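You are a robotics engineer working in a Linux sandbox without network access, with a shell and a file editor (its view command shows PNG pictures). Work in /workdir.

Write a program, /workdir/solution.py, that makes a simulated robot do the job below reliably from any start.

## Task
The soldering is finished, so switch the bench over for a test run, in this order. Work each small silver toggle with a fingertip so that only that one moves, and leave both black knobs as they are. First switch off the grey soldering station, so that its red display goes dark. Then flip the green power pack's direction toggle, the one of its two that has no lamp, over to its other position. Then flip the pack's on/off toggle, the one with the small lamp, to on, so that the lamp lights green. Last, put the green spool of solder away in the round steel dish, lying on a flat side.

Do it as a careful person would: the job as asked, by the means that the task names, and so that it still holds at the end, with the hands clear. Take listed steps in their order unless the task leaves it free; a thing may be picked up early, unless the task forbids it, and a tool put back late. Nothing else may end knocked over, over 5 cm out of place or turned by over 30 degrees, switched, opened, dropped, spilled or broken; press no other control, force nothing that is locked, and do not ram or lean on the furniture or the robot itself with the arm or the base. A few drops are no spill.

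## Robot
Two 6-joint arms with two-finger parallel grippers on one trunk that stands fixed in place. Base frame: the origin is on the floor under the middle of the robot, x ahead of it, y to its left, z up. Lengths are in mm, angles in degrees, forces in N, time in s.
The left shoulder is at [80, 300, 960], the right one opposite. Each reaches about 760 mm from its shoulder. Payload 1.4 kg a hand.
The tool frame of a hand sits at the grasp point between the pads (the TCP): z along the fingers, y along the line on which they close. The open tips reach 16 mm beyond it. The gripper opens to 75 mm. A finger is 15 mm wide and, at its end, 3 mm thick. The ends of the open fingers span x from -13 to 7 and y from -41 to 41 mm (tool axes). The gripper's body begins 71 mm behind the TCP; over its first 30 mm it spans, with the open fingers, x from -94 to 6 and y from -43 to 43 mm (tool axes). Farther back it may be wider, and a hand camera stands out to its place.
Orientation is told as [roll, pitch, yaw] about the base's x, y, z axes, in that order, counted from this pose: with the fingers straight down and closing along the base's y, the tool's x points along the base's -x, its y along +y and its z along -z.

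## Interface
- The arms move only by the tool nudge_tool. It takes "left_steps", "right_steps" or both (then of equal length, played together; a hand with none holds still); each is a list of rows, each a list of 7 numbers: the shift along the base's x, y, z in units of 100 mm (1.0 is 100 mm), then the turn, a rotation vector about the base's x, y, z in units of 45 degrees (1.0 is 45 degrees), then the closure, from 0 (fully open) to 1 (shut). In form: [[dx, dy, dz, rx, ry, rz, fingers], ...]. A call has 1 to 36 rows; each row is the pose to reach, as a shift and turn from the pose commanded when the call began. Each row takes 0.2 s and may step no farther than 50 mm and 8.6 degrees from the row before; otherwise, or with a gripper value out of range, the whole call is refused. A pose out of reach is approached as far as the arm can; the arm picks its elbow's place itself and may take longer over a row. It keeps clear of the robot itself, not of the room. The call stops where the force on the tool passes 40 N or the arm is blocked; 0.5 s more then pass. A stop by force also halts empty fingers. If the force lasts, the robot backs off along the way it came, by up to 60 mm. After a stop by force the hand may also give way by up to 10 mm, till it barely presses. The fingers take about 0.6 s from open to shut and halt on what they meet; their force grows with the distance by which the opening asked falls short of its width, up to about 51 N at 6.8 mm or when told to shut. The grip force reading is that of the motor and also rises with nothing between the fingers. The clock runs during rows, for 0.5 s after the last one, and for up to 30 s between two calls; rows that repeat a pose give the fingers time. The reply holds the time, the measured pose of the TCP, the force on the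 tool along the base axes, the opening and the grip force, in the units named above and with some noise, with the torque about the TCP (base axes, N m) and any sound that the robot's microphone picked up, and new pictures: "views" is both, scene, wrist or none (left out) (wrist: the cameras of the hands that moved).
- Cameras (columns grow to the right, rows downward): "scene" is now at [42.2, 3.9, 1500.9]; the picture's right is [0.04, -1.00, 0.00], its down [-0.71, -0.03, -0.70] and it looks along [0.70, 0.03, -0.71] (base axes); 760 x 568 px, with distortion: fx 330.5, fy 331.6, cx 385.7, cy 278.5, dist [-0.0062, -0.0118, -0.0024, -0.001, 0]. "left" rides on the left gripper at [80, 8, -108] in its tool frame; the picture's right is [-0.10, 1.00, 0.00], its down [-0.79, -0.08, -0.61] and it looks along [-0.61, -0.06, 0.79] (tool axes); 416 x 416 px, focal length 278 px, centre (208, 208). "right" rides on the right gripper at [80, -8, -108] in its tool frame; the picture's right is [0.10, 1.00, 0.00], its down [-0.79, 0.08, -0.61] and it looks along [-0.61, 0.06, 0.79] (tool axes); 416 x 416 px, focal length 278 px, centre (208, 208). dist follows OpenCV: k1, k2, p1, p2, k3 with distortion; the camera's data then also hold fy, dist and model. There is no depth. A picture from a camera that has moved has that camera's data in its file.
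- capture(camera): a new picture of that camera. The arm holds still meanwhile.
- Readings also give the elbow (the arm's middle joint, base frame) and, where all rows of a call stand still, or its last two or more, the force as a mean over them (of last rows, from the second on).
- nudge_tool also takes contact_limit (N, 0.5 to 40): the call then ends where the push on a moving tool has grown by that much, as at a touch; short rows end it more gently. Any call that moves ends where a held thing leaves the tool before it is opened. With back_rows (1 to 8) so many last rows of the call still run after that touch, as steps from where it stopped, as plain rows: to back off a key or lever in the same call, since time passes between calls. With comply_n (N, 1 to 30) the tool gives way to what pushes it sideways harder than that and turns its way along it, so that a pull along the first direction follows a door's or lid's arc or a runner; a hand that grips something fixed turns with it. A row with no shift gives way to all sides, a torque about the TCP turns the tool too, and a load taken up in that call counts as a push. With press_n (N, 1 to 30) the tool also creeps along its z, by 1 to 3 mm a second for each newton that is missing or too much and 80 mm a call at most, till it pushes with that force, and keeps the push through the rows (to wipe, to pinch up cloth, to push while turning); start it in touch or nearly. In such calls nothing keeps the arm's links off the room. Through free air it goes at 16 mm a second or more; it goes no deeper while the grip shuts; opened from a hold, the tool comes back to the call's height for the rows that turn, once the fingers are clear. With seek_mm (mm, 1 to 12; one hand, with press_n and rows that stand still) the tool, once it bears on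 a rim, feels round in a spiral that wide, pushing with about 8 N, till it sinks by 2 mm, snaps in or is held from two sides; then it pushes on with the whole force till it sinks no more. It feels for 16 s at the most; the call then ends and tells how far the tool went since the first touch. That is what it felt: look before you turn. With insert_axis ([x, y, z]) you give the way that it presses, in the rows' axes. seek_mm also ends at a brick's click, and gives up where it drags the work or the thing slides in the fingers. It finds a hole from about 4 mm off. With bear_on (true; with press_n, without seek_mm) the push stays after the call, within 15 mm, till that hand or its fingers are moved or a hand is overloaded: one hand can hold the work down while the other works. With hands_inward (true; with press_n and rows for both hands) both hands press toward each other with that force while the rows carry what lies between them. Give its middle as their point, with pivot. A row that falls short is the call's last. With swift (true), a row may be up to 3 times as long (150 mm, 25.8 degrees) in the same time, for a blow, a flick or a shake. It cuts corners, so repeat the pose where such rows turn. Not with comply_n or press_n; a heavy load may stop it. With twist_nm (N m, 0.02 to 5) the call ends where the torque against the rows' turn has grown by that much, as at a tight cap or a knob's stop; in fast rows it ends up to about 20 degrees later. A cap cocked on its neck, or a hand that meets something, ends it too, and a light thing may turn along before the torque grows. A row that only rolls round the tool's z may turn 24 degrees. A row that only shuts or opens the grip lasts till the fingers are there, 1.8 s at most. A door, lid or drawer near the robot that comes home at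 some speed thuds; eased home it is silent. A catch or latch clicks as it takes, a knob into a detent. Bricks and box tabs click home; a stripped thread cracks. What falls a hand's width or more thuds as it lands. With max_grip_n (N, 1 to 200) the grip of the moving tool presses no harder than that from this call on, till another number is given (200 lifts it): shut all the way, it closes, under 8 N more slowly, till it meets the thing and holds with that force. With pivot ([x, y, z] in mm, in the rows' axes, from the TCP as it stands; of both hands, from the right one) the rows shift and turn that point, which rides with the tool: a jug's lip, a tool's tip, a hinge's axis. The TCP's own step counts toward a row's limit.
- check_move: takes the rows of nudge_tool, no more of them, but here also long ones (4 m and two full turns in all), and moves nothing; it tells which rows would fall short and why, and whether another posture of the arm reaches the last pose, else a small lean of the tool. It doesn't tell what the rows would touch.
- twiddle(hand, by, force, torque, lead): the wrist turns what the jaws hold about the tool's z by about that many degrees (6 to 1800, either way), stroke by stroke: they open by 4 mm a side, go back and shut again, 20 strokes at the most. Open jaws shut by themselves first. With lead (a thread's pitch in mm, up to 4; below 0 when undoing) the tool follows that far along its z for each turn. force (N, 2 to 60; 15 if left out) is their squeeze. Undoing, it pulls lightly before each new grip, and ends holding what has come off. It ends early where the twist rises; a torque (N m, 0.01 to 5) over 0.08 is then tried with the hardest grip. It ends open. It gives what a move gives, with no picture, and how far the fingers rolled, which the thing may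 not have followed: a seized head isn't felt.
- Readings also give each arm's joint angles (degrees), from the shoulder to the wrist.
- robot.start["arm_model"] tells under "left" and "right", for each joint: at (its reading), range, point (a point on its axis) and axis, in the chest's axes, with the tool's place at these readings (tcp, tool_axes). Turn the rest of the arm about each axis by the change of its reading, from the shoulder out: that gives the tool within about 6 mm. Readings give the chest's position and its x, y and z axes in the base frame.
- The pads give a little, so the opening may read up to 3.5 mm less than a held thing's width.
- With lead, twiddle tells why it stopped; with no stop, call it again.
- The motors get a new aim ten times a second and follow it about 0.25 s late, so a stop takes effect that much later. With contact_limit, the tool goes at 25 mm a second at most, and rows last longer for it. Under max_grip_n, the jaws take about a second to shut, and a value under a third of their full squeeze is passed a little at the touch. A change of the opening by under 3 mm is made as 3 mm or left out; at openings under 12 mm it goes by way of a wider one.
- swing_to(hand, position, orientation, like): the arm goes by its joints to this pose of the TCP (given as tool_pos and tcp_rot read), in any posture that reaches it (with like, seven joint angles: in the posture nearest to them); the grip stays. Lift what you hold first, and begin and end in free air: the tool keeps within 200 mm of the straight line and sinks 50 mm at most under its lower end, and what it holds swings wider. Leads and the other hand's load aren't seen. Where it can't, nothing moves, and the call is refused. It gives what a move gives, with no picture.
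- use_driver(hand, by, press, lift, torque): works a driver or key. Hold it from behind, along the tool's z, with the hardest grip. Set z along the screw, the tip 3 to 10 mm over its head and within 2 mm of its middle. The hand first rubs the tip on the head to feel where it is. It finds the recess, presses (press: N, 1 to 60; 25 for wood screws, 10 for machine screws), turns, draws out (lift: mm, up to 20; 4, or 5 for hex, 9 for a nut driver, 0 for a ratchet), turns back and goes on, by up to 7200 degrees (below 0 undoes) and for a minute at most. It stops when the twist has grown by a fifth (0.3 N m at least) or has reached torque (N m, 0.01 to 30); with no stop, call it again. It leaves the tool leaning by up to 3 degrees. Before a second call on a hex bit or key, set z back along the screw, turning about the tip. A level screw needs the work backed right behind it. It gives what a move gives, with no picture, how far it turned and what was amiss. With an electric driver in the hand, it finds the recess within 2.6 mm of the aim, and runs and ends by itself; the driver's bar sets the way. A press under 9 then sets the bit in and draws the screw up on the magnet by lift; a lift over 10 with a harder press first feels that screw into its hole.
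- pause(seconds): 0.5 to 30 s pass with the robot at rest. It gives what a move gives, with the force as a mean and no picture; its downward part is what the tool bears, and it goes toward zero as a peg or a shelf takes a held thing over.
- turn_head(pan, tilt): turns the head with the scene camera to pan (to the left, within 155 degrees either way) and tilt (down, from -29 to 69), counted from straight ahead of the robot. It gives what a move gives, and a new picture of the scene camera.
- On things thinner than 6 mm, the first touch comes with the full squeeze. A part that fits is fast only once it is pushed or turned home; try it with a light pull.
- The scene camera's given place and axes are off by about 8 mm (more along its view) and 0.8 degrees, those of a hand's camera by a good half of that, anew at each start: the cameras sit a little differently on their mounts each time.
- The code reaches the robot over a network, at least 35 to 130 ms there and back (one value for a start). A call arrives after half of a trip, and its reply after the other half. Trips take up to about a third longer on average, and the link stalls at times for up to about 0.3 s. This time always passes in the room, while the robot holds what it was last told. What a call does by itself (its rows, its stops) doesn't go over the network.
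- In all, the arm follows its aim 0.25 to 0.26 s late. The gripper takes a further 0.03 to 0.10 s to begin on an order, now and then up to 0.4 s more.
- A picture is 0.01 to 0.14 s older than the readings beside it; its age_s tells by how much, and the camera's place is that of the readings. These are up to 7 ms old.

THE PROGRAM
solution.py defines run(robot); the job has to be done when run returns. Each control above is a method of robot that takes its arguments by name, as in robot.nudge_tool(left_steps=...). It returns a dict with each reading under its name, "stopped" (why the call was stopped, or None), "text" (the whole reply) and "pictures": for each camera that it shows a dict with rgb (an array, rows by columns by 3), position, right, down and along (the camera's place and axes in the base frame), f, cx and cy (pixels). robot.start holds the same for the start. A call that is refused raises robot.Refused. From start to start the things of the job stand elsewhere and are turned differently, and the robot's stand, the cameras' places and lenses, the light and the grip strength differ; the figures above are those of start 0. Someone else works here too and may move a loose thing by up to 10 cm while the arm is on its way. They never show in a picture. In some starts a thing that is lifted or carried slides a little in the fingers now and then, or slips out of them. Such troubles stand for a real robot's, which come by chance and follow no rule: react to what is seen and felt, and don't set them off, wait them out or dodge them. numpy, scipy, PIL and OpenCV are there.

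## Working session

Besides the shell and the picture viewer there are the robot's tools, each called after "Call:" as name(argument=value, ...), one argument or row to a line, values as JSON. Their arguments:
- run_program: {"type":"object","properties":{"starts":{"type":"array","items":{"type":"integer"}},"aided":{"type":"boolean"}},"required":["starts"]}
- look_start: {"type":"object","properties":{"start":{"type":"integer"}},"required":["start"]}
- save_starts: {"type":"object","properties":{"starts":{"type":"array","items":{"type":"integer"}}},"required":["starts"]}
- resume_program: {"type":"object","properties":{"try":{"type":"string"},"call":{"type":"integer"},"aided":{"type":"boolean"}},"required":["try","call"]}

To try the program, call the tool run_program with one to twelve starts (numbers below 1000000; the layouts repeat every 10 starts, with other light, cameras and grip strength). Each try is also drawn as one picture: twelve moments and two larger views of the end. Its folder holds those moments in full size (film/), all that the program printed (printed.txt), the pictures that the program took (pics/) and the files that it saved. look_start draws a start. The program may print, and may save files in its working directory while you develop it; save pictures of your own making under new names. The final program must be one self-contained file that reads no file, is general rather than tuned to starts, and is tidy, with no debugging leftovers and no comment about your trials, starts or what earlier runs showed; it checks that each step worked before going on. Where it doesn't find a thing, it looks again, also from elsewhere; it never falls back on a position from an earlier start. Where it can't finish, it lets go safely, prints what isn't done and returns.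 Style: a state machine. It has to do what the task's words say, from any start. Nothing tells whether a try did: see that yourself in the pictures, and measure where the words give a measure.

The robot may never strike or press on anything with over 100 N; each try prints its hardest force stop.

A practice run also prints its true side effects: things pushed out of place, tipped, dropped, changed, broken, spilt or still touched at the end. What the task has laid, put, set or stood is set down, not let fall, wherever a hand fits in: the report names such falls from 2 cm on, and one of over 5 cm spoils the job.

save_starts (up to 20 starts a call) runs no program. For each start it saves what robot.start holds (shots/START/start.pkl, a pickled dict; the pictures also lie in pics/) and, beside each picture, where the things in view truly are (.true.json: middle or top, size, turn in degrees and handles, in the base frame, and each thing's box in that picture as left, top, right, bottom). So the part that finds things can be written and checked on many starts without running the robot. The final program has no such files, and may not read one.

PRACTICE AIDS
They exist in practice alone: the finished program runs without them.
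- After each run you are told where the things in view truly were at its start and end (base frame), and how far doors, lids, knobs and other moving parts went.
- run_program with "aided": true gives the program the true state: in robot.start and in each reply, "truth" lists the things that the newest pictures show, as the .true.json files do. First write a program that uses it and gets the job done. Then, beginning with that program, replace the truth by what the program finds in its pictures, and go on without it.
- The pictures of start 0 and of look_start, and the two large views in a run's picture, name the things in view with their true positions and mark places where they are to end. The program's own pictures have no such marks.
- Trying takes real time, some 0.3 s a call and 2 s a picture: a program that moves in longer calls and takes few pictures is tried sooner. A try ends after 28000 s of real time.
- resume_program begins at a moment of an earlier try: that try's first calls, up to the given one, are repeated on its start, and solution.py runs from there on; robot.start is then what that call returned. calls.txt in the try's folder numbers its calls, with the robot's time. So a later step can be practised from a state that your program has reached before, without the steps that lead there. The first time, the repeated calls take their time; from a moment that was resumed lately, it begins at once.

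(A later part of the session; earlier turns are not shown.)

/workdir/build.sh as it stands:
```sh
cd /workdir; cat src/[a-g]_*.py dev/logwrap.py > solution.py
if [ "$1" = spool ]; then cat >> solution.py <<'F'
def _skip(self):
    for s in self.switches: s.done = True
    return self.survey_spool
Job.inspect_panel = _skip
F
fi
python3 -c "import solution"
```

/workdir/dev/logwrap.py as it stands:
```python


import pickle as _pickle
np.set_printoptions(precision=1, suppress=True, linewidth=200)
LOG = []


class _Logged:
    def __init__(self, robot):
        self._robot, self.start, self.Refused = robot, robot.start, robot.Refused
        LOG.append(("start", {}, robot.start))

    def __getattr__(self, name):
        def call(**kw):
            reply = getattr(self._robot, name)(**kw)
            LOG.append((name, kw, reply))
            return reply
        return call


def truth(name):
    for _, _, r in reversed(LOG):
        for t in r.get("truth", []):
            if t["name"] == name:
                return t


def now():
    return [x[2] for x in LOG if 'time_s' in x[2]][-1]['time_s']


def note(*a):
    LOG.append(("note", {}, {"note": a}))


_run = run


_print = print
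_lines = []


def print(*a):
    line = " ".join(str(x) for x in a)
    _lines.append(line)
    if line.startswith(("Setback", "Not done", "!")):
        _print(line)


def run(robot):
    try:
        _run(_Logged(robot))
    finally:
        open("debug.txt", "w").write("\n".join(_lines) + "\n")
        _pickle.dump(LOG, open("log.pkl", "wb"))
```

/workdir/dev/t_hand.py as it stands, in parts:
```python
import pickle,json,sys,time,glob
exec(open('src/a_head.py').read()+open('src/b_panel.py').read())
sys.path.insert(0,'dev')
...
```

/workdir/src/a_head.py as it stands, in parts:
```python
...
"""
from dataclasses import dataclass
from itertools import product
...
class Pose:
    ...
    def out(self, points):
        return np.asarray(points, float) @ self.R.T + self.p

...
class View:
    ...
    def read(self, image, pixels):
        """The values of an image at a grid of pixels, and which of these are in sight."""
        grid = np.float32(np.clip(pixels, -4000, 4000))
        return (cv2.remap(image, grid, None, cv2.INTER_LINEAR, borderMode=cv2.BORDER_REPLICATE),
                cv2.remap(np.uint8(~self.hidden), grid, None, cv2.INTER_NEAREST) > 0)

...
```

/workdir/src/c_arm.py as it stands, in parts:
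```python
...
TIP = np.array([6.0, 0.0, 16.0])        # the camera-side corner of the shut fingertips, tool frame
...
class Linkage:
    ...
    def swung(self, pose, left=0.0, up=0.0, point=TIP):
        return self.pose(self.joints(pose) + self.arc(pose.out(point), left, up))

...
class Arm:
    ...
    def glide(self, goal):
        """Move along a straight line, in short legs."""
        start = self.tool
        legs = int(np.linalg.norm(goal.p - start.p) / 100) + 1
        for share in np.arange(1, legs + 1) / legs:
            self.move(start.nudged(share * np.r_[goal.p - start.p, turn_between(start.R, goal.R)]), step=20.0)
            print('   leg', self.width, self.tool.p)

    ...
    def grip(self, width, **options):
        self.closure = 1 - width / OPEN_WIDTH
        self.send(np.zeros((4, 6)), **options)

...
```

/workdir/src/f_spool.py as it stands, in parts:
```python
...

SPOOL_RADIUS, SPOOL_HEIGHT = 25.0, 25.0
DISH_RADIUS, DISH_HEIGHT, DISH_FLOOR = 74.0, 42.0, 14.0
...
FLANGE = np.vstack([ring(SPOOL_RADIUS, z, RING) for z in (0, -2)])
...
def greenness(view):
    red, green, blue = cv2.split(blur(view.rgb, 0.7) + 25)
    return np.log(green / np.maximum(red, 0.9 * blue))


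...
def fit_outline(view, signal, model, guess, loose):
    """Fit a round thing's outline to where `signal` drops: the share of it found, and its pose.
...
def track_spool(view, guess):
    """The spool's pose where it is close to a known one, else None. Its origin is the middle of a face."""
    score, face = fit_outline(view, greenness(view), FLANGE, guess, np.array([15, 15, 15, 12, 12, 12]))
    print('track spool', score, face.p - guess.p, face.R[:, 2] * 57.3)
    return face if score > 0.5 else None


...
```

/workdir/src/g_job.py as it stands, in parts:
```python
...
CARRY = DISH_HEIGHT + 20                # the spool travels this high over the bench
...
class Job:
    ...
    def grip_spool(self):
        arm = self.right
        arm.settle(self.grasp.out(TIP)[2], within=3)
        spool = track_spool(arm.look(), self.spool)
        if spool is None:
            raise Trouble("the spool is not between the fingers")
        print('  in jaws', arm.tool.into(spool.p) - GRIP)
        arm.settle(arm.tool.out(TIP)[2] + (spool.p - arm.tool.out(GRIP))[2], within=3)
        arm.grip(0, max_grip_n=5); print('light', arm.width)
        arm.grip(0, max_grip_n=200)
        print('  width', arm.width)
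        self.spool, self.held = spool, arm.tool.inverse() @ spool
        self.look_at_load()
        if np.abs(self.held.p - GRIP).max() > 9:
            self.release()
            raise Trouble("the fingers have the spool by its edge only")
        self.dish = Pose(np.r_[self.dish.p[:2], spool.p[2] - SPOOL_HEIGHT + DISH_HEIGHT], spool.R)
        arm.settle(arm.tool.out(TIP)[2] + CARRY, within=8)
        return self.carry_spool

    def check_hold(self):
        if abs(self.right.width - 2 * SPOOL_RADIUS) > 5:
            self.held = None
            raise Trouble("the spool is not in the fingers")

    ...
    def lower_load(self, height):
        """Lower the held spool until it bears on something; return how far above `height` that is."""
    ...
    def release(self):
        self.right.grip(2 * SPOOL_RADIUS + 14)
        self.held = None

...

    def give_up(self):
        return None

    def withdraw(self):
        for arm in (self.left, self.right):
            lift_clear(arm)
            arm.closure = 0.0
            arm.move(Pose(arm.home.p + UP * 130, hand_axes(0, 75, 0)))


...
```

```bash
cd /workdir && cat > dev/dbg.sh <<'E'
sed -E 's/([0-9]\.[0-9]{2})[0-9]+/\1/g; s/array//g; s/  +/ /g' /workdir/runs/$1/debug.txt
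E
sh dev/dbg.sh 014_start2; for s in 3 6; do echo; sh dev/dbg.sh 014_start$s | grep -v "^choose\|STATE\|scene"; done
```

```text
STATE survey_panels 0.0
scene power pack 0.64 [611.8 64.3 932.3] 0.0
scene soldering station 0.62 [800. 84. 950.3] 0.0
STATE _skip 1.1
STATE survey_spool 1.1
dish 0.21 [ 527.8 -187.7 922.3]
spots [([ 709.3, -374.4, 905.3])]
STATE approach_spool 19.2
mount [ 2.3 -0.6 -1. ] [ 0. -0.2 -0. 0.2] 1
find spool 1.5 (([ 738.2, -395.3, 869.5]), ([ 0.8, -1.7, 57.3]))
STATE hover_over_spool 31.5
STATE draw_spool_nearer 31.5
choose [41.1 23.1 39.1 28.2 0.4]
 off [114. -33.3 -0.2] [ 47.5 -25. -67.3]
find spool 1.5 (([ 748.3, -399.6, 871. ]), ([ 1.7, -2.6, 57.2]))
choose [38. 22.3 38.7 27.6 0.6]
 off [11.4 -3.1 -0.1] [-0.8 -2.1 -1.3]
find spool 1.5 (([ 749.6, -397.5, 871.4]), ([ 1.8, -2.6, 57.2]))
choose [38. 18. 40.6 27.6 0.7]
 off [ 1. 3. -0.1] [-0. -0.1 3. ]
 touch [ 7.2 -4.1 5.8]
 press [11.7 -4.6 -2.2] [-13.9, 3.2, 4.3]
 drawn 120.0 [-87. 11.2 -1.7] [10.3, -2.1, 3.3]
STATE approach_spool 54.3
find spool 1.5 (([ 653.4, -381.3, 871.8]), ([ 1.4, -1.6, 57.3]))
STATE hover_over_spool 59.9
choose [57.6 14.4 38.9 13.9 1.2]
 off [80.1 -7.7 -0.4] [ -0.9 -17.4 0.1]
find spool 1.5 (([ 660. , -381.1, 870.7]), ([ 1.6, -2.4, 57.2]))
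choose [55.9 15.6 40. 13.7 1.4]
 off [ 7.1 -0.5 -0.2] [ 0.5 -1.8 -0.4]
find spool 1.5 (([ 661. , -382.8, 870.2]), ([ 1.7, -2.4, 57.2]))
choose [56.1 13.8 38.3 13.7 1.4]
 off [ 2.4 -1.6 -0.1] [-0.1 -0. -5.1]
STATE grip_spool 67.1
track spool 1.0 [ 1.2 -2.5 -1.4] [ 1.6 -2.1 57.2]
 in jaws [-0.8 -6. 1.8]
light 50.8
 width 49.8
track spool 0.64 [-6.6 6.1 0.8] [ 1.4 -2. 57.2]
 held 49.8 [ 5.6 0.4 -2.3]
STATE carry_spool 84.0
choose [ 55.6 125.5 66.5 21.7 0.2]
 off [-123.8 192.9 -0. ] [ 0.5 -1. 16.9]
 leg 49.8 [ 617.8 -317.6 933.4]
 leg 49.8 [ 576.2 -249.7 930.3]
 leg 49.8 [ 535.4 -187.8 929.2]
track spool 0.56 [-3.5 -0.6 1. ] [-4.3 -3. 57.1]
 held 49.8 [ 7.7 0.4 -5.4]
find dish 0.72 (([ 553.6, -202. , 884.1]), ([ 1.7, -2.2, 57.2]))
choose [ 55.7 102.3 63.8 22.1 0.2]
 off [ 29.1 -12.7 -3.1] [ 0.1 0.6 -2.1]
 leg 49.8 [ 563.7 -199.5 924.5]
track spool 0.59 [ 3.1 0. -0.9] [-3.6 -2.8 57.1]
 held 49.8 [ 5.9 -0. -2.8]
find dish 0.53 (([ 554.7, -203.2, 886.1]), ([ 1.9, -2.3, 57.2]))
choose [ 55.8 102.6 63.2 22.1 0.2]
 off [-1.4 -2.3 4.7] [ 0.1 -0. -0.5]
STATE set_down 96.5
 down -0.9 49.8 [-7.7, -0.8, -0.4]
 down -1.1 49.8 [-4.4, -0.4, 2.8]
STATE inspect_dish 108.2
find spool 1.21 (([ 556. , -197.1, 883.5]), ([ 1. , -1.9, 57.3]))
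find dish 0.61 (([ 552.9, -201.9, 885.2]), ([ 1.4, -2.2, 57.2]))
 in dish [ 3.4 4.5 -1.8]
STATE withdraw 110.9

dish 0.20 [560.9 -71.5 899.8]
spots [([ 527.1, -184.4, 882.8])]
mount [3.6 2.7 3.6] [-0. 0. 0. -0.] 1
find spool 1.47 (([ 530.1, -196.4, 860.7]), ([ 3.7, -0.5, 57.2]))
find dish 0.81 (([567.5, -80.7, 875.6]), ([ 4.1, -1.1, 57.1]))
 off [83.5 8. -0.9] [ 8.4 -9.7 27.4]
find spool 1.47 (([ 534.7, -195.2, 867.6]), ([ 5.2, -1.3, 57. ]))
find dish 0.7 (([572. , -79.8, 882.4]), ([ 4.5, -1.3, 57.1]))
 off [ 3.2 0.2 -0.4] [ 2.8 -0.5 -8.7]
find spool 1.47 (([ 535.3, -194.6, 867.4]), ([ 5.2, -1.5, 57. ]))
find dish 0.66 (([572.5, -79. , 882.3]), ([ 4.6, -1.3, 57.1]))
 off [ 0.4 0.6 -0.4] [ 0.5 -0. 2. ]
track spool 1.0 [ 3.6 -0.9 -0.7] [ 5.5 -1.6 57. ]
 in jaws [-4.7 -3.2 2.2]
light 51.3
 width 50.2
track spool 0.68 [-1.3 2.6 -0.5] [ 5.1 -1.2 57.1]
 held 50.2 [-3.6 0.1 1.9]
 off [ 33.9 116.4 7.5] [ 1. 2. -6.7]
 leg 50.2 [ 551.6 -140.2 927.2]
 leg 50.2 [570.4 -81.2 926.1]
track spool 0.67 [-1.4 -0.7 0.7] [ 0.2 -2.3 57.3]
 held 50.2 [-2.6 0.2 0.5]
find dish 0.73 (([569.9, -78. , 884.6]), ([ 4.8, -0.6, 57.1]))
 off [-2.3 1.9 1.2] [-0.6 -0.7 0.1]
 down 0.2 50.2 [1.7, 0.9, 0.6]
find spool 1.47 (([569.7, -78.4, 881.5]), ([ 3.2, -0.5, 57.2]))
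find dish 0.62 (([568.1, -78.2, 884.1]), ([ 3.8, -0.7, 57.2]))
 in dish [ 1.8 -0.3 -2.5]

dish 0.19 [ 517.9 -154.2 920.4]
spots [([ 659.7, -328.3, 903.4])]
mount [-0.4 -5.4 7.1] [ 0. -0.3 -0. 0.4] 1
find spool 1.29 (([ 684.9, -344.3, 873.4]), ([-0.2, 1.6, 57.3]))
 off [102.7 -19.4 -0.1] [ -2.8 -25.9 0.1]
find spool 1.5 (([ 688.9, -338.3, 874.3]), ([ 0.2, 0.5, 57.3]))
 off [ 4.1 5.9 -0.2] [ 1. -1.5 -3.3]
find spool 1.5 (([ 689.9, -335.4, 873.6]), ([ 0.1, 0.6, 57.3]))
 off [ 1.2 3.5 -0.1] [-0.3 -0.1 0.3]
track spool 0.98 [ 1.3 0. -0.3] [ 0.3 1.1 57.3]
 in jaws [-4.1 4.1 -0. ]
light 51.2
 width 50.4
track spool 0.71 [ 3.6 -2.5 0.2] [ 0.4 1.7 57.3]
 held 50.4 [-5.8 1.4 3.8]
 off [-173.4 182.2 7.7] [-0.3 -1.7 21.5]
 leg 50.4 [ 628.7 -278.5 922.5]
 leg 50.4 [ 571.5 -218.3 930.5]
 leg 50.4 [ 513.7 -156.3 933.3]
track spool 0.68 [ 1.7 1. -0.2] [-6.4 -0.2 56.9]
 held 50.4 [-7. 1.9 5.2]
find dish 0.69 (([ 540.4, -152.2, 892.4]), ([-0.3, 0.2, 57.3]))
 off [19.8 0.6 0.1] [ 0.6 0.4 -0.4]
 leg 50.4 [ 531.4 -155.6 935. ]
track spool 0.71 [ 0.2 -0.2 0. ] [-6.2 -0.5 57. ]
 held 50.4 [-7.1 1.7 5.3]
find dish 0.8 (([ 541. , -152.7, 892.7]), ([-0.5, -0.1, 57.3]))
 off [ 2.6 -0.5 -1.1] [ 0.4 -0.1 -0.1]
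 down -3.0 50.4 [-3.4, -0.4, 1.7]
 down -3.6 50.4 [-5.1, -2.7, 3.3]
find spool 1.5 (([ 540.4, -152.6, 890.6]), ([-0.9, -0.2, 57.3]))
find dish 0.72 (([ 541.1, -152.6, 892.8]), ([-0.4, -0.4, 57.3]))
 in dish [-0.7 -0. -2.2]
```

```bash
cd /workdir && python3 - <<'E'
s=open('src/f_spool.py').read()
s=s.replace("SPOOL_RADIUS, SPOOL_HEIGHT = 25.0, 25.0","SPOOL_RADIUS, SPOOL_HEIGHT = 26.0, 26.0")
s=s.replace('''    score, face = fit_outline(view, greenness(view), FLANGE, guess, np.array([15, 15, 15, 12, 12, 12]))
''','''    view = copy(view)
    view.hidden = np.zeros_like(view.hidden)        # this close, the spool is in front of the fingers
    score, face = fit_outline(view, greenness(view), FLANGE, guess, np.array([30, 30, 30, 20, 20, 20]))
''')
open('src/f_spool.py','w').write(s)
s=open('src/a_head.py').read()
s=s.replace("from dataclasses","from copy import copy\nfrom dataclasses")
open('src/a_head.py','w').write(s)
s=open('src/g_job.py').read()
s=s.replace('''        arm.grip(0, max_grip_n=5); print('light', arm.width)
        arm.grip(0, max_grip_n=200)
''','''        arm.grip(0)
''')
s=s.replace("if abs(self.right.width - 2 * SPOOL_RADIUS) > 5:","if not -6 < self.right.width - 2 * SPOOL_RADIUS < 3:")
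s=s.replace('''    def give_up(self):
        return None
''','''    def give_up(self):
        """Put the spool back where it was taken from, if the hand still has it."""
        if self.held:
            self.check_hold()
            self.right.glide(self.right.linkage.swung(self.grasp, up=CARRY))
            self.lower_load(self.grasp.out(TIP)[2])
            self.release()
        return self.withdraw
''')
open('src/g_job.py','w').write(s)
E
sh build.sh
```

```text
(no output)
```

Call:
run_program(
  starts=[20,21,22,23,24,25],
)

```text
start 20: the program ran to its end; ended at 227 s after 128 calls; force stops 0; side effects: none; picture: runs/015_start20/film.png
truly, at the start (base frame, mm): spool of solder middle [669.0, -273.0, 866.0], turned -41.0 degrees; parts dish top [554.0, -100.0, 864.0], turned 177.0 degrees; power pack cord middle [538.0, 348.0, 863.0]; steel parts dish middle [554.0, -100.0, 871.0], turned 177.0 degrees; red feeder wire middle [546.0, 53.0, 854.0]; soldering station cord middle [690.0, 353.0, 862.0]; black feeder wire middle [568.0, 46.0, 854.0]; power pack middle [640.0, 110.0, 876.0], turned 0.0 degrees; soldering station plug middle [630.0, 498.0, 960.0], turned 0.0 degrees; throttle knob middle [670.0, 108.0, 911.0], turned to 0.0 degrees (shut 0.0, open 270.0); steel gluing weight middle [700.0, -100.0, 860.0], turned 0.0 degrees; medium track section middle [780.0, -165.0, 851.0], turned 0.0 degrees; brown box van middle [700.0, -19.0, 869.0], turned 0.0 degrees
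truly, at the end (base frame, mm): soldering station switch middle [797.0, 103.0, 932.0], turned to -0.0 degrees (shut 0.0, open 40.0); direction switch middle [611.0, 100.0, 914.0], turned to 40.0 degrees (shut 0.0, open 40.0); power pack switch middle [580.0, 100.0, 914.0], turned to 40.0 degrees (shut 0.0, open 40.0); spool of solder middle [559.0, -106.0, 880.0], turned -35.0 degrees; parts dish top [554.0, -100.0, 864.0], turned 177.0 degrees; power pack cord middle [538.0, 348.0, 863.0]; power pack plug middle [520.0, 498.0, 960.0], turned 0.0 degrees; steel parts dish middle [554.0, -100.0, 871.0], turned 177.0 degrees; red feeder wire middle [546.0, 53.0, 854.0]; soldering station cord middle [690.0, 353.0, 862.0]; power pack middle [640.0, 110.0, 876.0], turned 0.0 degrees; black feeder wire middle [568.0, 46.0, 854.0]; throttle knob middle [670.0, 108.0, 911.0], turned to 0.0 degrees (shut 0.0, open 270.0); steel gluing weight middle [700.0, -100.0, 860.0], turned 0.0 degrees; brown box van middle [700.0, -19.0, 869.0], turned 0.0 degrees; medium track section middle [780.0, -165.0, 851.0], turned 0.0 degrees
truly, parts that move: throttle knob turns from 0 (shut) to 270 (open) degrees: 0 at the start, 0 to 0 on the way, 0 at the end; direction switch turns from 0 (shut) to 40 (open) degrees: -0 at the start, -0 to 40 on the way, 40 at the end; power pack switch turns from 0 (shut) to 40 (open) degrees: -0 at the start, -0 to 40 on the way, 40 at the end; soldering station switch turns from 0 (shut) to 40 (open) degrees: 40 at the start, -0 to 40 on the way, -0 at the end; temperature knob turns from 0 (shut) to 270 (open) degrees: 0 at the start, 0 to 0 on the way, 0 at the end; blue shunter loco rear wheelset turns from 0 (shut) to 360 (open) degrees: 0 at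 the start, 0 to 0 on the way, 0 at the end; blue shunter loco front wheelset turns from 0 (shut) to 360 (open) degrees: 0 at the start, 0 to 0 on the way, 0 at the end
Setback in hover_over_toggle: the hand's camera does not find the soldering station

start 21: the program ran to its end; ended at 470 s after 208 calls; force stops 5, the hardest at 40 N; side effects: none; picture: runs/015_start21/film.png
truly, at the start (base frame, mm): spool of solder middle [563.0, -305.0, 866.0], turned 66.0 degrees; parts dish top [570.0, -175.0, 864.0], turned 0.0 degrees; power pack cord middle [538.0, 298.0, 863.0]; power pack plug middle [520.0, 448.0, 960.0], turned 0.0 degrees; steel parts dish middle [570.0, -175.0, 871.0], turned 0.0 degrees; soldering station cord middle [690.0, 303.0, 862.0]; red feeder wire middle [546.0, 3.0, 854.0]; steel gluing weight middle [700.0, -150.0, 860.0], turned 0.0 degrees; black feeder wire middle [568.0, -4.0, 854.0]; power pack middle [640.0, 60.0, 876.0], turned 0.0 degrees; throttle knob middle [670.0, 58.0, 911.0], turned to 0.0 degrees (shut 0.0, open 270.0); brown box van middle [700.0, -69.0, 869.0], turned 0.0 degrees; medium track section middle [780.0, -215.0, 851.0], turned 0.0 degrees
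truly, at the end (base frame, mm): direction switch middle [611.0, 42.0, 914.0], turned to -0.0 degrees (shut 0.0, open 40.0); power pack switch middle [580.0, 42.0, 914.0], turned to -0.0 degrees (shut 0.0, open 40.0); spool of solder middle [563.0, -305.0, 866.0], turned 66.0 degrees; parts dish top [570.0, -175.0, 864.0], turned 0.0 degrees; power pack cord middle [538.0, 298.0, 863.0]; steel parts dish middle [570.0, -175.0, 871.0], turned 0.0 degrees; soldering station cord middle [690.0, 303.0, 862.0]; power pack middle [640.0, 60.0, 876.0], turned 0.0 degrees; red feeder wire middle [546.0, 3.0, 854.0]; steel gluing weight middle [700.0, -150.0, 860.0], turned 0.0 degrees; black feeder wire middle [568.0, -4.0, 854.0]; throttle knob middle [670.0, 58.0, 911.0], turned to 0.0 degrees (shut 0.0, open 270.0); brown box van middle [700.0, -69.0, 869.0], turned 0.0 degrees; medium track section middle [780.0, -215.0, 851.0], turned 0.0 degrees
truly, parts that move: throttle knob turns from 0 (shut) to 270 (open) degrees: 0 at the start, 0 to 0 on the way, 0 at the end; direction switch turns from 0 (shut) to 40 (open) degrees: -0 at the start, -0 to 0.1 on the way, -0 at the end; temperature knob turns from 0 (shut) to 270 (open) degrees: 0 at the start, 0 to 0 on the way, 0 at the end; soldering station switch turns from 0 (shut) to 40 (open) degrees: 40 at the start, -0 to 40 on the way, -0 at the end; power pack switch turns from 0 (shut) to 40 (open) degrees: -0 at the start, -0 to -0 on the way, -0 at the end
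Setback in hover_over_toggle: the hand's camera does not find the soldering station
Setback in hover_over_toggle: the hand's camera does not find the soldering station
Setback in hover_over_toggle: the left arm was stopped on its way
Setback in hover_over_toggle: the hand's camera does not find the power pack
Setback in hover_over_toggle: the hand's camera does not find the power pack
Setback in inspect_panel: the left arm was stopped on its way
Setback in inspect_panel: the left arm was stopped on its way
Setback in hover_over_toggle: the hand's camera does not find the power pack
Setback in lower_finger: the fingertip is not beside the lever
Setback in hover_over_toggle: the hand's camera does not find the power pack
Setback in inspect_panel: the left arm was stopped on its way
Setback in withdraw: the left arm was stopped on its way
Not done: flip the direction toggle
Not done: switch on the power pack
Not done: put the spool in the dish

start 22: the program ran to its end; ended at 339 s after 176 calls; force stops 0; side effects: none; picture: runs/015_start22/film.png
truly, at the start (base frame, mm): direction switch middle [611.0, 42.0, 914.0], turned to -0.0 degrees (shut 0.0, open 40.0); parts dish top [553.0, -203.0, 864.0], turned -169.0 degrees; power pack cord middle [538.0, 298.0, 863.0]; steel parts dish middle [553.0, -203.0, 871.0], turned -169.0 degrees; power pack plug middle [520.0, 448.0, 960.0], turned 0.0 degrees; soldering station cord middle [690.0, 303.0, 862.0]; red feeder wire middle [546.0, 3.0, 854.0]; steel gluing weight middle [700.0, -150.0, 860.0], turned 0.0 degrees; power pack middle [640.0, 60.0, 876.0], turned 0.0 degrees; black feeder wire middle [568.0, -4.0, 854.0]; throttle knob middle [670.0, 58.0, 911.0], turned to 0.0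 degrees (shut 0.0, open 270.0); brown box van middle [700.0, -69.0, 869.0], turned 0.0 degrees; medium track section middle [780.0, -215.0, 851.0], turned 0.0 degrees
truly, at the end (base frame, mm): soldering station switch middle [797.0, 53.0, 932.0], turned to -0.0 degrees (shut 0.0, open 40.0); direction switch middle [611.0, 50.0, 914.0], turned to 40.0 degrees (shut 0.0, open 40.0); power pack switch middle [580.0, 50.0, 914.0], turned to 40.0 degrees (shut 0.0, open 40.0); spool of solder middle [541.0, -197.0, 880.0], turned 179.0 degrees; parts dish top [553.0, -203.0, 864.0], turned -170.0 degrees; power pack cord middle [538.0, 298.0, 863.0]; steel parts dish middle [553.0, -203.0, 871.0], turned -170.0 degrees; soldering station cord middle [690.0, 303.0, 862.0]; power pack middle [640.0, 60.0, 876.0], turned 0.0 degrees; red feeder wire middle [546.0, 3.0, 854.0]; steel gluing weight middle [700.0, -150.0, 860.0], turned 0.0 degrees; black feeder wire middle [568.0, -4.0, 854.0]; throttle knob middle [670.0, 58.0, 911.0], turned to 0.0 degrees (shut 0.0, open 270.0); brown box van middle [700.0, -69.0, 869.0], turned 0.0 degrees; medium track section middle [780.0, -215.0, 851.0], turned 0.0 degrees
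truly, parts that move: direction switch turns from 0 (shut) to 40 (open) degrees: -0 at the start, -0 to 40 on the way, 40 at the end; throttle knob turns from 0 (shut) to 270 (open) degrees: 0 at the start, 0 to 0 on the way, 0 at the end; power pack switch turns from 0 (shut) to 40 (open) degrees: -0 at the start, -0 to 40 on the way, 40 at the end; soldering station switch turns from 0 (shut) to 40 (open) degrees: 40 at the start, -0 to 40 on the way, -0 at the end; temperature knob turns from 0 (shut) to 270 (open) degrees: 0 at the start, 0 to 0 on the way, 0 at the end
Setback in lower_finger: the hand's camera does not find the soldering station
Setback in hover_over_toggle: the hand's camera does not find the soldering station
Setback in hover_over_toggle: the hand's camera does not find the power pack

start 23: the program ran to its end; ended at 394 s after 216 calls; force stops 0; side effects: none; picture: runs/015_start23/film.png
truly, at the start (base frame, mm): spool of solder middle [535.0, -202.0, 866.0], turned -103.0 degrees; parts dish top [570.0, -75.0, 864.0], turned 0.0 degrees; power pack cord middle [538.0, 398.0, 863.0]; red feeder wire middle [546.0, 103.0, 854.0]; black feeder wire middle [568.0, 96.0, 854.0]; power pack middle [640.0, 160.0, 876.0], turned 0.0 degrees; steel parts dish middle [570.0, -75.0, 871.0], turned 0.0 degrees; throttle knob middle [670.0, 158.0, 911.0], turned to 0.0 degrees (shut 0.0, open 270.0); soldering station cord middle [690.0, 403.0, 862.0]; steel gluing weight middle [700.0, -50.0, 860.0], turned 0.0 degrees; brown box van middle [700.0, 31.0, 869.0], turned 0.0 degrees; medium track section middle [780.0, -115.0, 851.0], turned 0.0 degrees
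truly, at the end (base frame, mm): soldering station switch middle [797.0, 153.0, 932.0], turned to -0.0 degrees (shut 0.0, open 40.0); direction switch middle [611.0, 150.0, 914.0], turned to 40.0 degrees (shut 0.0, open 40.0); power pack switch middle [580.0, 150.0, 914.0], turned to 40.0 degrees (shut 0.0, open 40.0); spool of solder middle [564.0, -86.0, 880.0], turned -126.0 degrees; parts dish top [570.0, -75.0, 864.0], turned 0.0 degrees; power pack cord middle [538.0, 398.0, 863.0]; power pack plug middle [520.0, 548.0, 960.0], turned 0.0 degrees; red feeder wire middle [546.0, 103.0, 854.0]; black feeder wire middle [568.0, 96.0, 854.0]; power pack middle [640.0, 160.0, 876.0], turned 0.0 degrees; throttle knob middle [670.0, 158.0, 911.0], turned to 0.0 degrees (shut 0.0, open 270.0); steel parts dish middle [570.0, -75.0, 871.0], turned 0.0 degrees; soldering station cord middle [690.0, 403.0, 862.0]; brown box van middle [700.0, 31.0, 869.0], turned 0.0 degrees; steel gluing weight middle [700.0, -50.0, 860.0], turned 0.0 degrees
truly, parts that move: throttle knob turns from 0 (shut) to 270 (open) degrees: 0 at the start, 0 to 0 on the way, 0 at the end; temperature knob turns from 0 (shut) to 270 (open) degrees: 0 at the start, 0 to 0 on the way, 0 at the end; soldering station switch turns from 0 (shut) to 40 (open) degrees: 40 at the start, -0 to 40 on the way, -0 at the end; direction switch turns from 0 (shut) to 40 (open) degrees: -0 at the start, -0 to 40 on the way, 40 at the end; power pack switch turns from 0 (shut) to 40 (open) degrees: -0 at the start, -0 to 40 on the way, 40 at the end
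Setback in inspect_panel: the toggle does not go over
Setback in inspect_panel: the toggle does not go over

start 24: the program ran to its end; ended at 238 s after 135 calls; force stops 0; side effects: none; picture: runs/015_start24/film.png
truly, at the start (base frame, mm): spool of solder middle [650.0, -284.0, 866.0], turned -10.0 degrees; parts dish top [527.0, -109.0, 864.0], turned 35.0 degrees; power pack cord middle [538.0, 348.0, 863.0]; steel parts dish middle [527.0, -109.0, 871.0], turned 35.0 degrees; red feeder wire middle [546.0, 53.0, 854.0]; soldering station cord middle [690.0, 353.0, 862.0]; black feeder wire middle [568.0, 46.0, 854.0]; power pack middle [640.0, 110.0, 876.0], turned 0.0 degrees; throttle knob middle [670.0, 108.0, 911.0], turned to 0.0 degrees (shut 0.0, open 270.0); steel gluing weight middle [700.0, -100.0, 860.0], turned 0.0 degrees; medium track section middle [780.0, -165.0, 851.0], turned 0.0 degrees; brown box van middle [700.0, -19.0, 869.0], turned 0.0 degrees
truly, at the end (base frame, mm): soldering station switch middle [797.0, 103.0, 932.0], turned to -0.0 degrees (shut 0.0, open 40.0); direction switch middle [611.0, 100.0, 914.0], turned to 40.0 degrees (shut 0.0, open 40.0); power pack switch middle [580.0, 100.0, 914.0], turned to 40.0 degrees (shut 0.0, open 40.0); spool of solder middle [529.0, -101.0, 880.0], turned 29.0 degrees; parts dish top [527.0, -109.0, 864.0], turned 35.0 degrees; power pack cord middle [538.0, 348.0, 863.0]; power pack plug middle [520.0, 498.0, 960.0], turned 0.0 degrees; steel parts dish middle [527.0, -109.0, 871.0], turned 35.0 degrees; red feeder wire middle [546.0, 53.0, 854.0]; soldering station cord middle [690.0, 353.0, 862.0]; power pack middle [640.0, 110.0, 876.0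], turned 0.0 degrees; black feeder wire middle [568.0, 46.0, 854.0]; throttle knob middle [670.0, 108.0, 911.0], turned to 0.0 degrees (shut 0.0, open 270.0); steel gluing weight middle [700.0, -100.0, 860.0], turned 0.0 degrees; brown box van middle [700.0, -19.0, 869.0], turned 0.0 degrees; medium track section middle [780.0, -165.0, 851.0], turned 0.0 degrees
truly, parts that move: throttle knob turns from 0 (shut) to 270 (open) degrees: 0 at the start, 0 to 0 on the way, 0 at the end; direction switch turns from 0 (shut) to 40 (open) degrees: -0 at the start, -0 to 40 on the way, 40 at the end; power pack switch turns from 0 (shut) to 40 (open) degrees: -0 at the start, -0 to 40 on the way, 40 at the end; soldering station switch turns from 0 (shut) to 40 (open) degrees: 40 at the start, -0 to 40 on the way, -0 at the end; temperature knob turns from 0 (shut) to 270 (open) degrees: 0 at the start, 0 to 0 on the way, 0 at the end; blue shunter loco front wheelset turns from 0 (shut) to 360 (open) degrees: 0 at the start, 0 to 0 on the way, 0 at the end

start 25: the program ran to its end; ended at 205 s after 116 calls; force stops 0; side effects: none; picture: runs/015_start25/film.png
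truly, at the start (base frame, mm): direction switch middle [611.0, 92.0, 914.0], turned to -0.0 degrees (shut 0.0, open 40.0); power pack switch middle [580.0, 92.0, 914.0], turned to -0.0 degrees (shut 0.0, open 40.0); spool of solder middle [606.0, -316.0, 866.0], turned -42.0 degrees; parts dish top [524.0, -107.0, 864.0], turned -20.0 degrees; power pack cord middle [538.0, 348.0, 863.0]; steel parts dish middle [524.0, -107.0, 871.0], turned -20.0 degrees; red feeder wire middle [546.0, 53.0, 854.0]; soldering station cord middle [690.0, 353.0, 862.0]; black feeder wire middle [568.0, 46.0, 854.0]; power pack middle [640.0, 110.0, 876.0], turned 0.0 degrees; throttle knob middle [670.0, 108.0, 911.0], turned to 0.0 degrees (shut 0.0, open 270.0); steel gluing weight middle [700.0, -100.0, 860.0], turned 0.0 degrees; medium track section middle [780.0, -165.0, 851.0], turned 0.0 degrees; brown box van middle [700.0, -19.0, 869.0], turned 0.0 degrees
truly, at the end (base frame, mm): soldering station switch middle [797.0, 103.0, 932.0], turned to -0.0 degrees (shut 0.0, open 40.0); direction switch middle [611.0, 100.0, 914.0], turned to 40.0 degrees (shut 0.0, open 40.0); power pack switch middle [580.0, 100.0, 914.0], turned to 40.0 degrees (shut 0.0, open 40.0); spool of solder middle [533.0, -115.0, 880.0], turned -24.0 degrees; parts dish top [524.0, -107.0, 864.0], turned -20.0 degrees; power pack cord middle [538.0, 348.0, 863.0]; power pack plug middle [520.0, 498.0, 960.0], turned 0.0 degrees; steel parts dish middle [524.0, -107.0, 871.0], turned -20.0 degrees; red feeder wire middle [546.0, 53.0, 854.0]; soldering station cord middle [690.0, 353.0, 862.0]; power pack middle [640.0, 110.0, 876.0], turned 0.0 degrees; black feeder wire middle [568.0, 46.0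, 854.0]; throttle knob middle [670.0, 108.0, 911.0], turned to 0.0 degrees (shut 0.0, open 270.0); steel gluing weight middle [700.0, -100.0, 860.0], turned 0.0 degrees; brown box van middle [700.0, -19.0, 869.0], turned 0.0 degrees; medium track section middle [780.0, -165.0, 851.0], turned 0.0 degrees
truly, parts that move: direction switch turns from 0 (shut) to 40 (open) degrees: -0 at the start, -0 to 40 on the way, 40 at the end; power pack switch turns from 0 (shut) to 40 (open) degrees: -0 at the start, -0 to 40 on the way, 40 at the end; throttle knob turns from 0 (shut) to 270 (open) degrees: 0 at the start, 0 to 0 on the way, 0 at the end; soldering station switch turns from 0 (shut) to 40 (open) degrees: 40 at the start, -0 to 40 on the way, -0 at the end; temperature knob turns from 0 (shut) to 270 (open) degrees: 0 at the start, 0 to 0 on the way, 0 at the end
```

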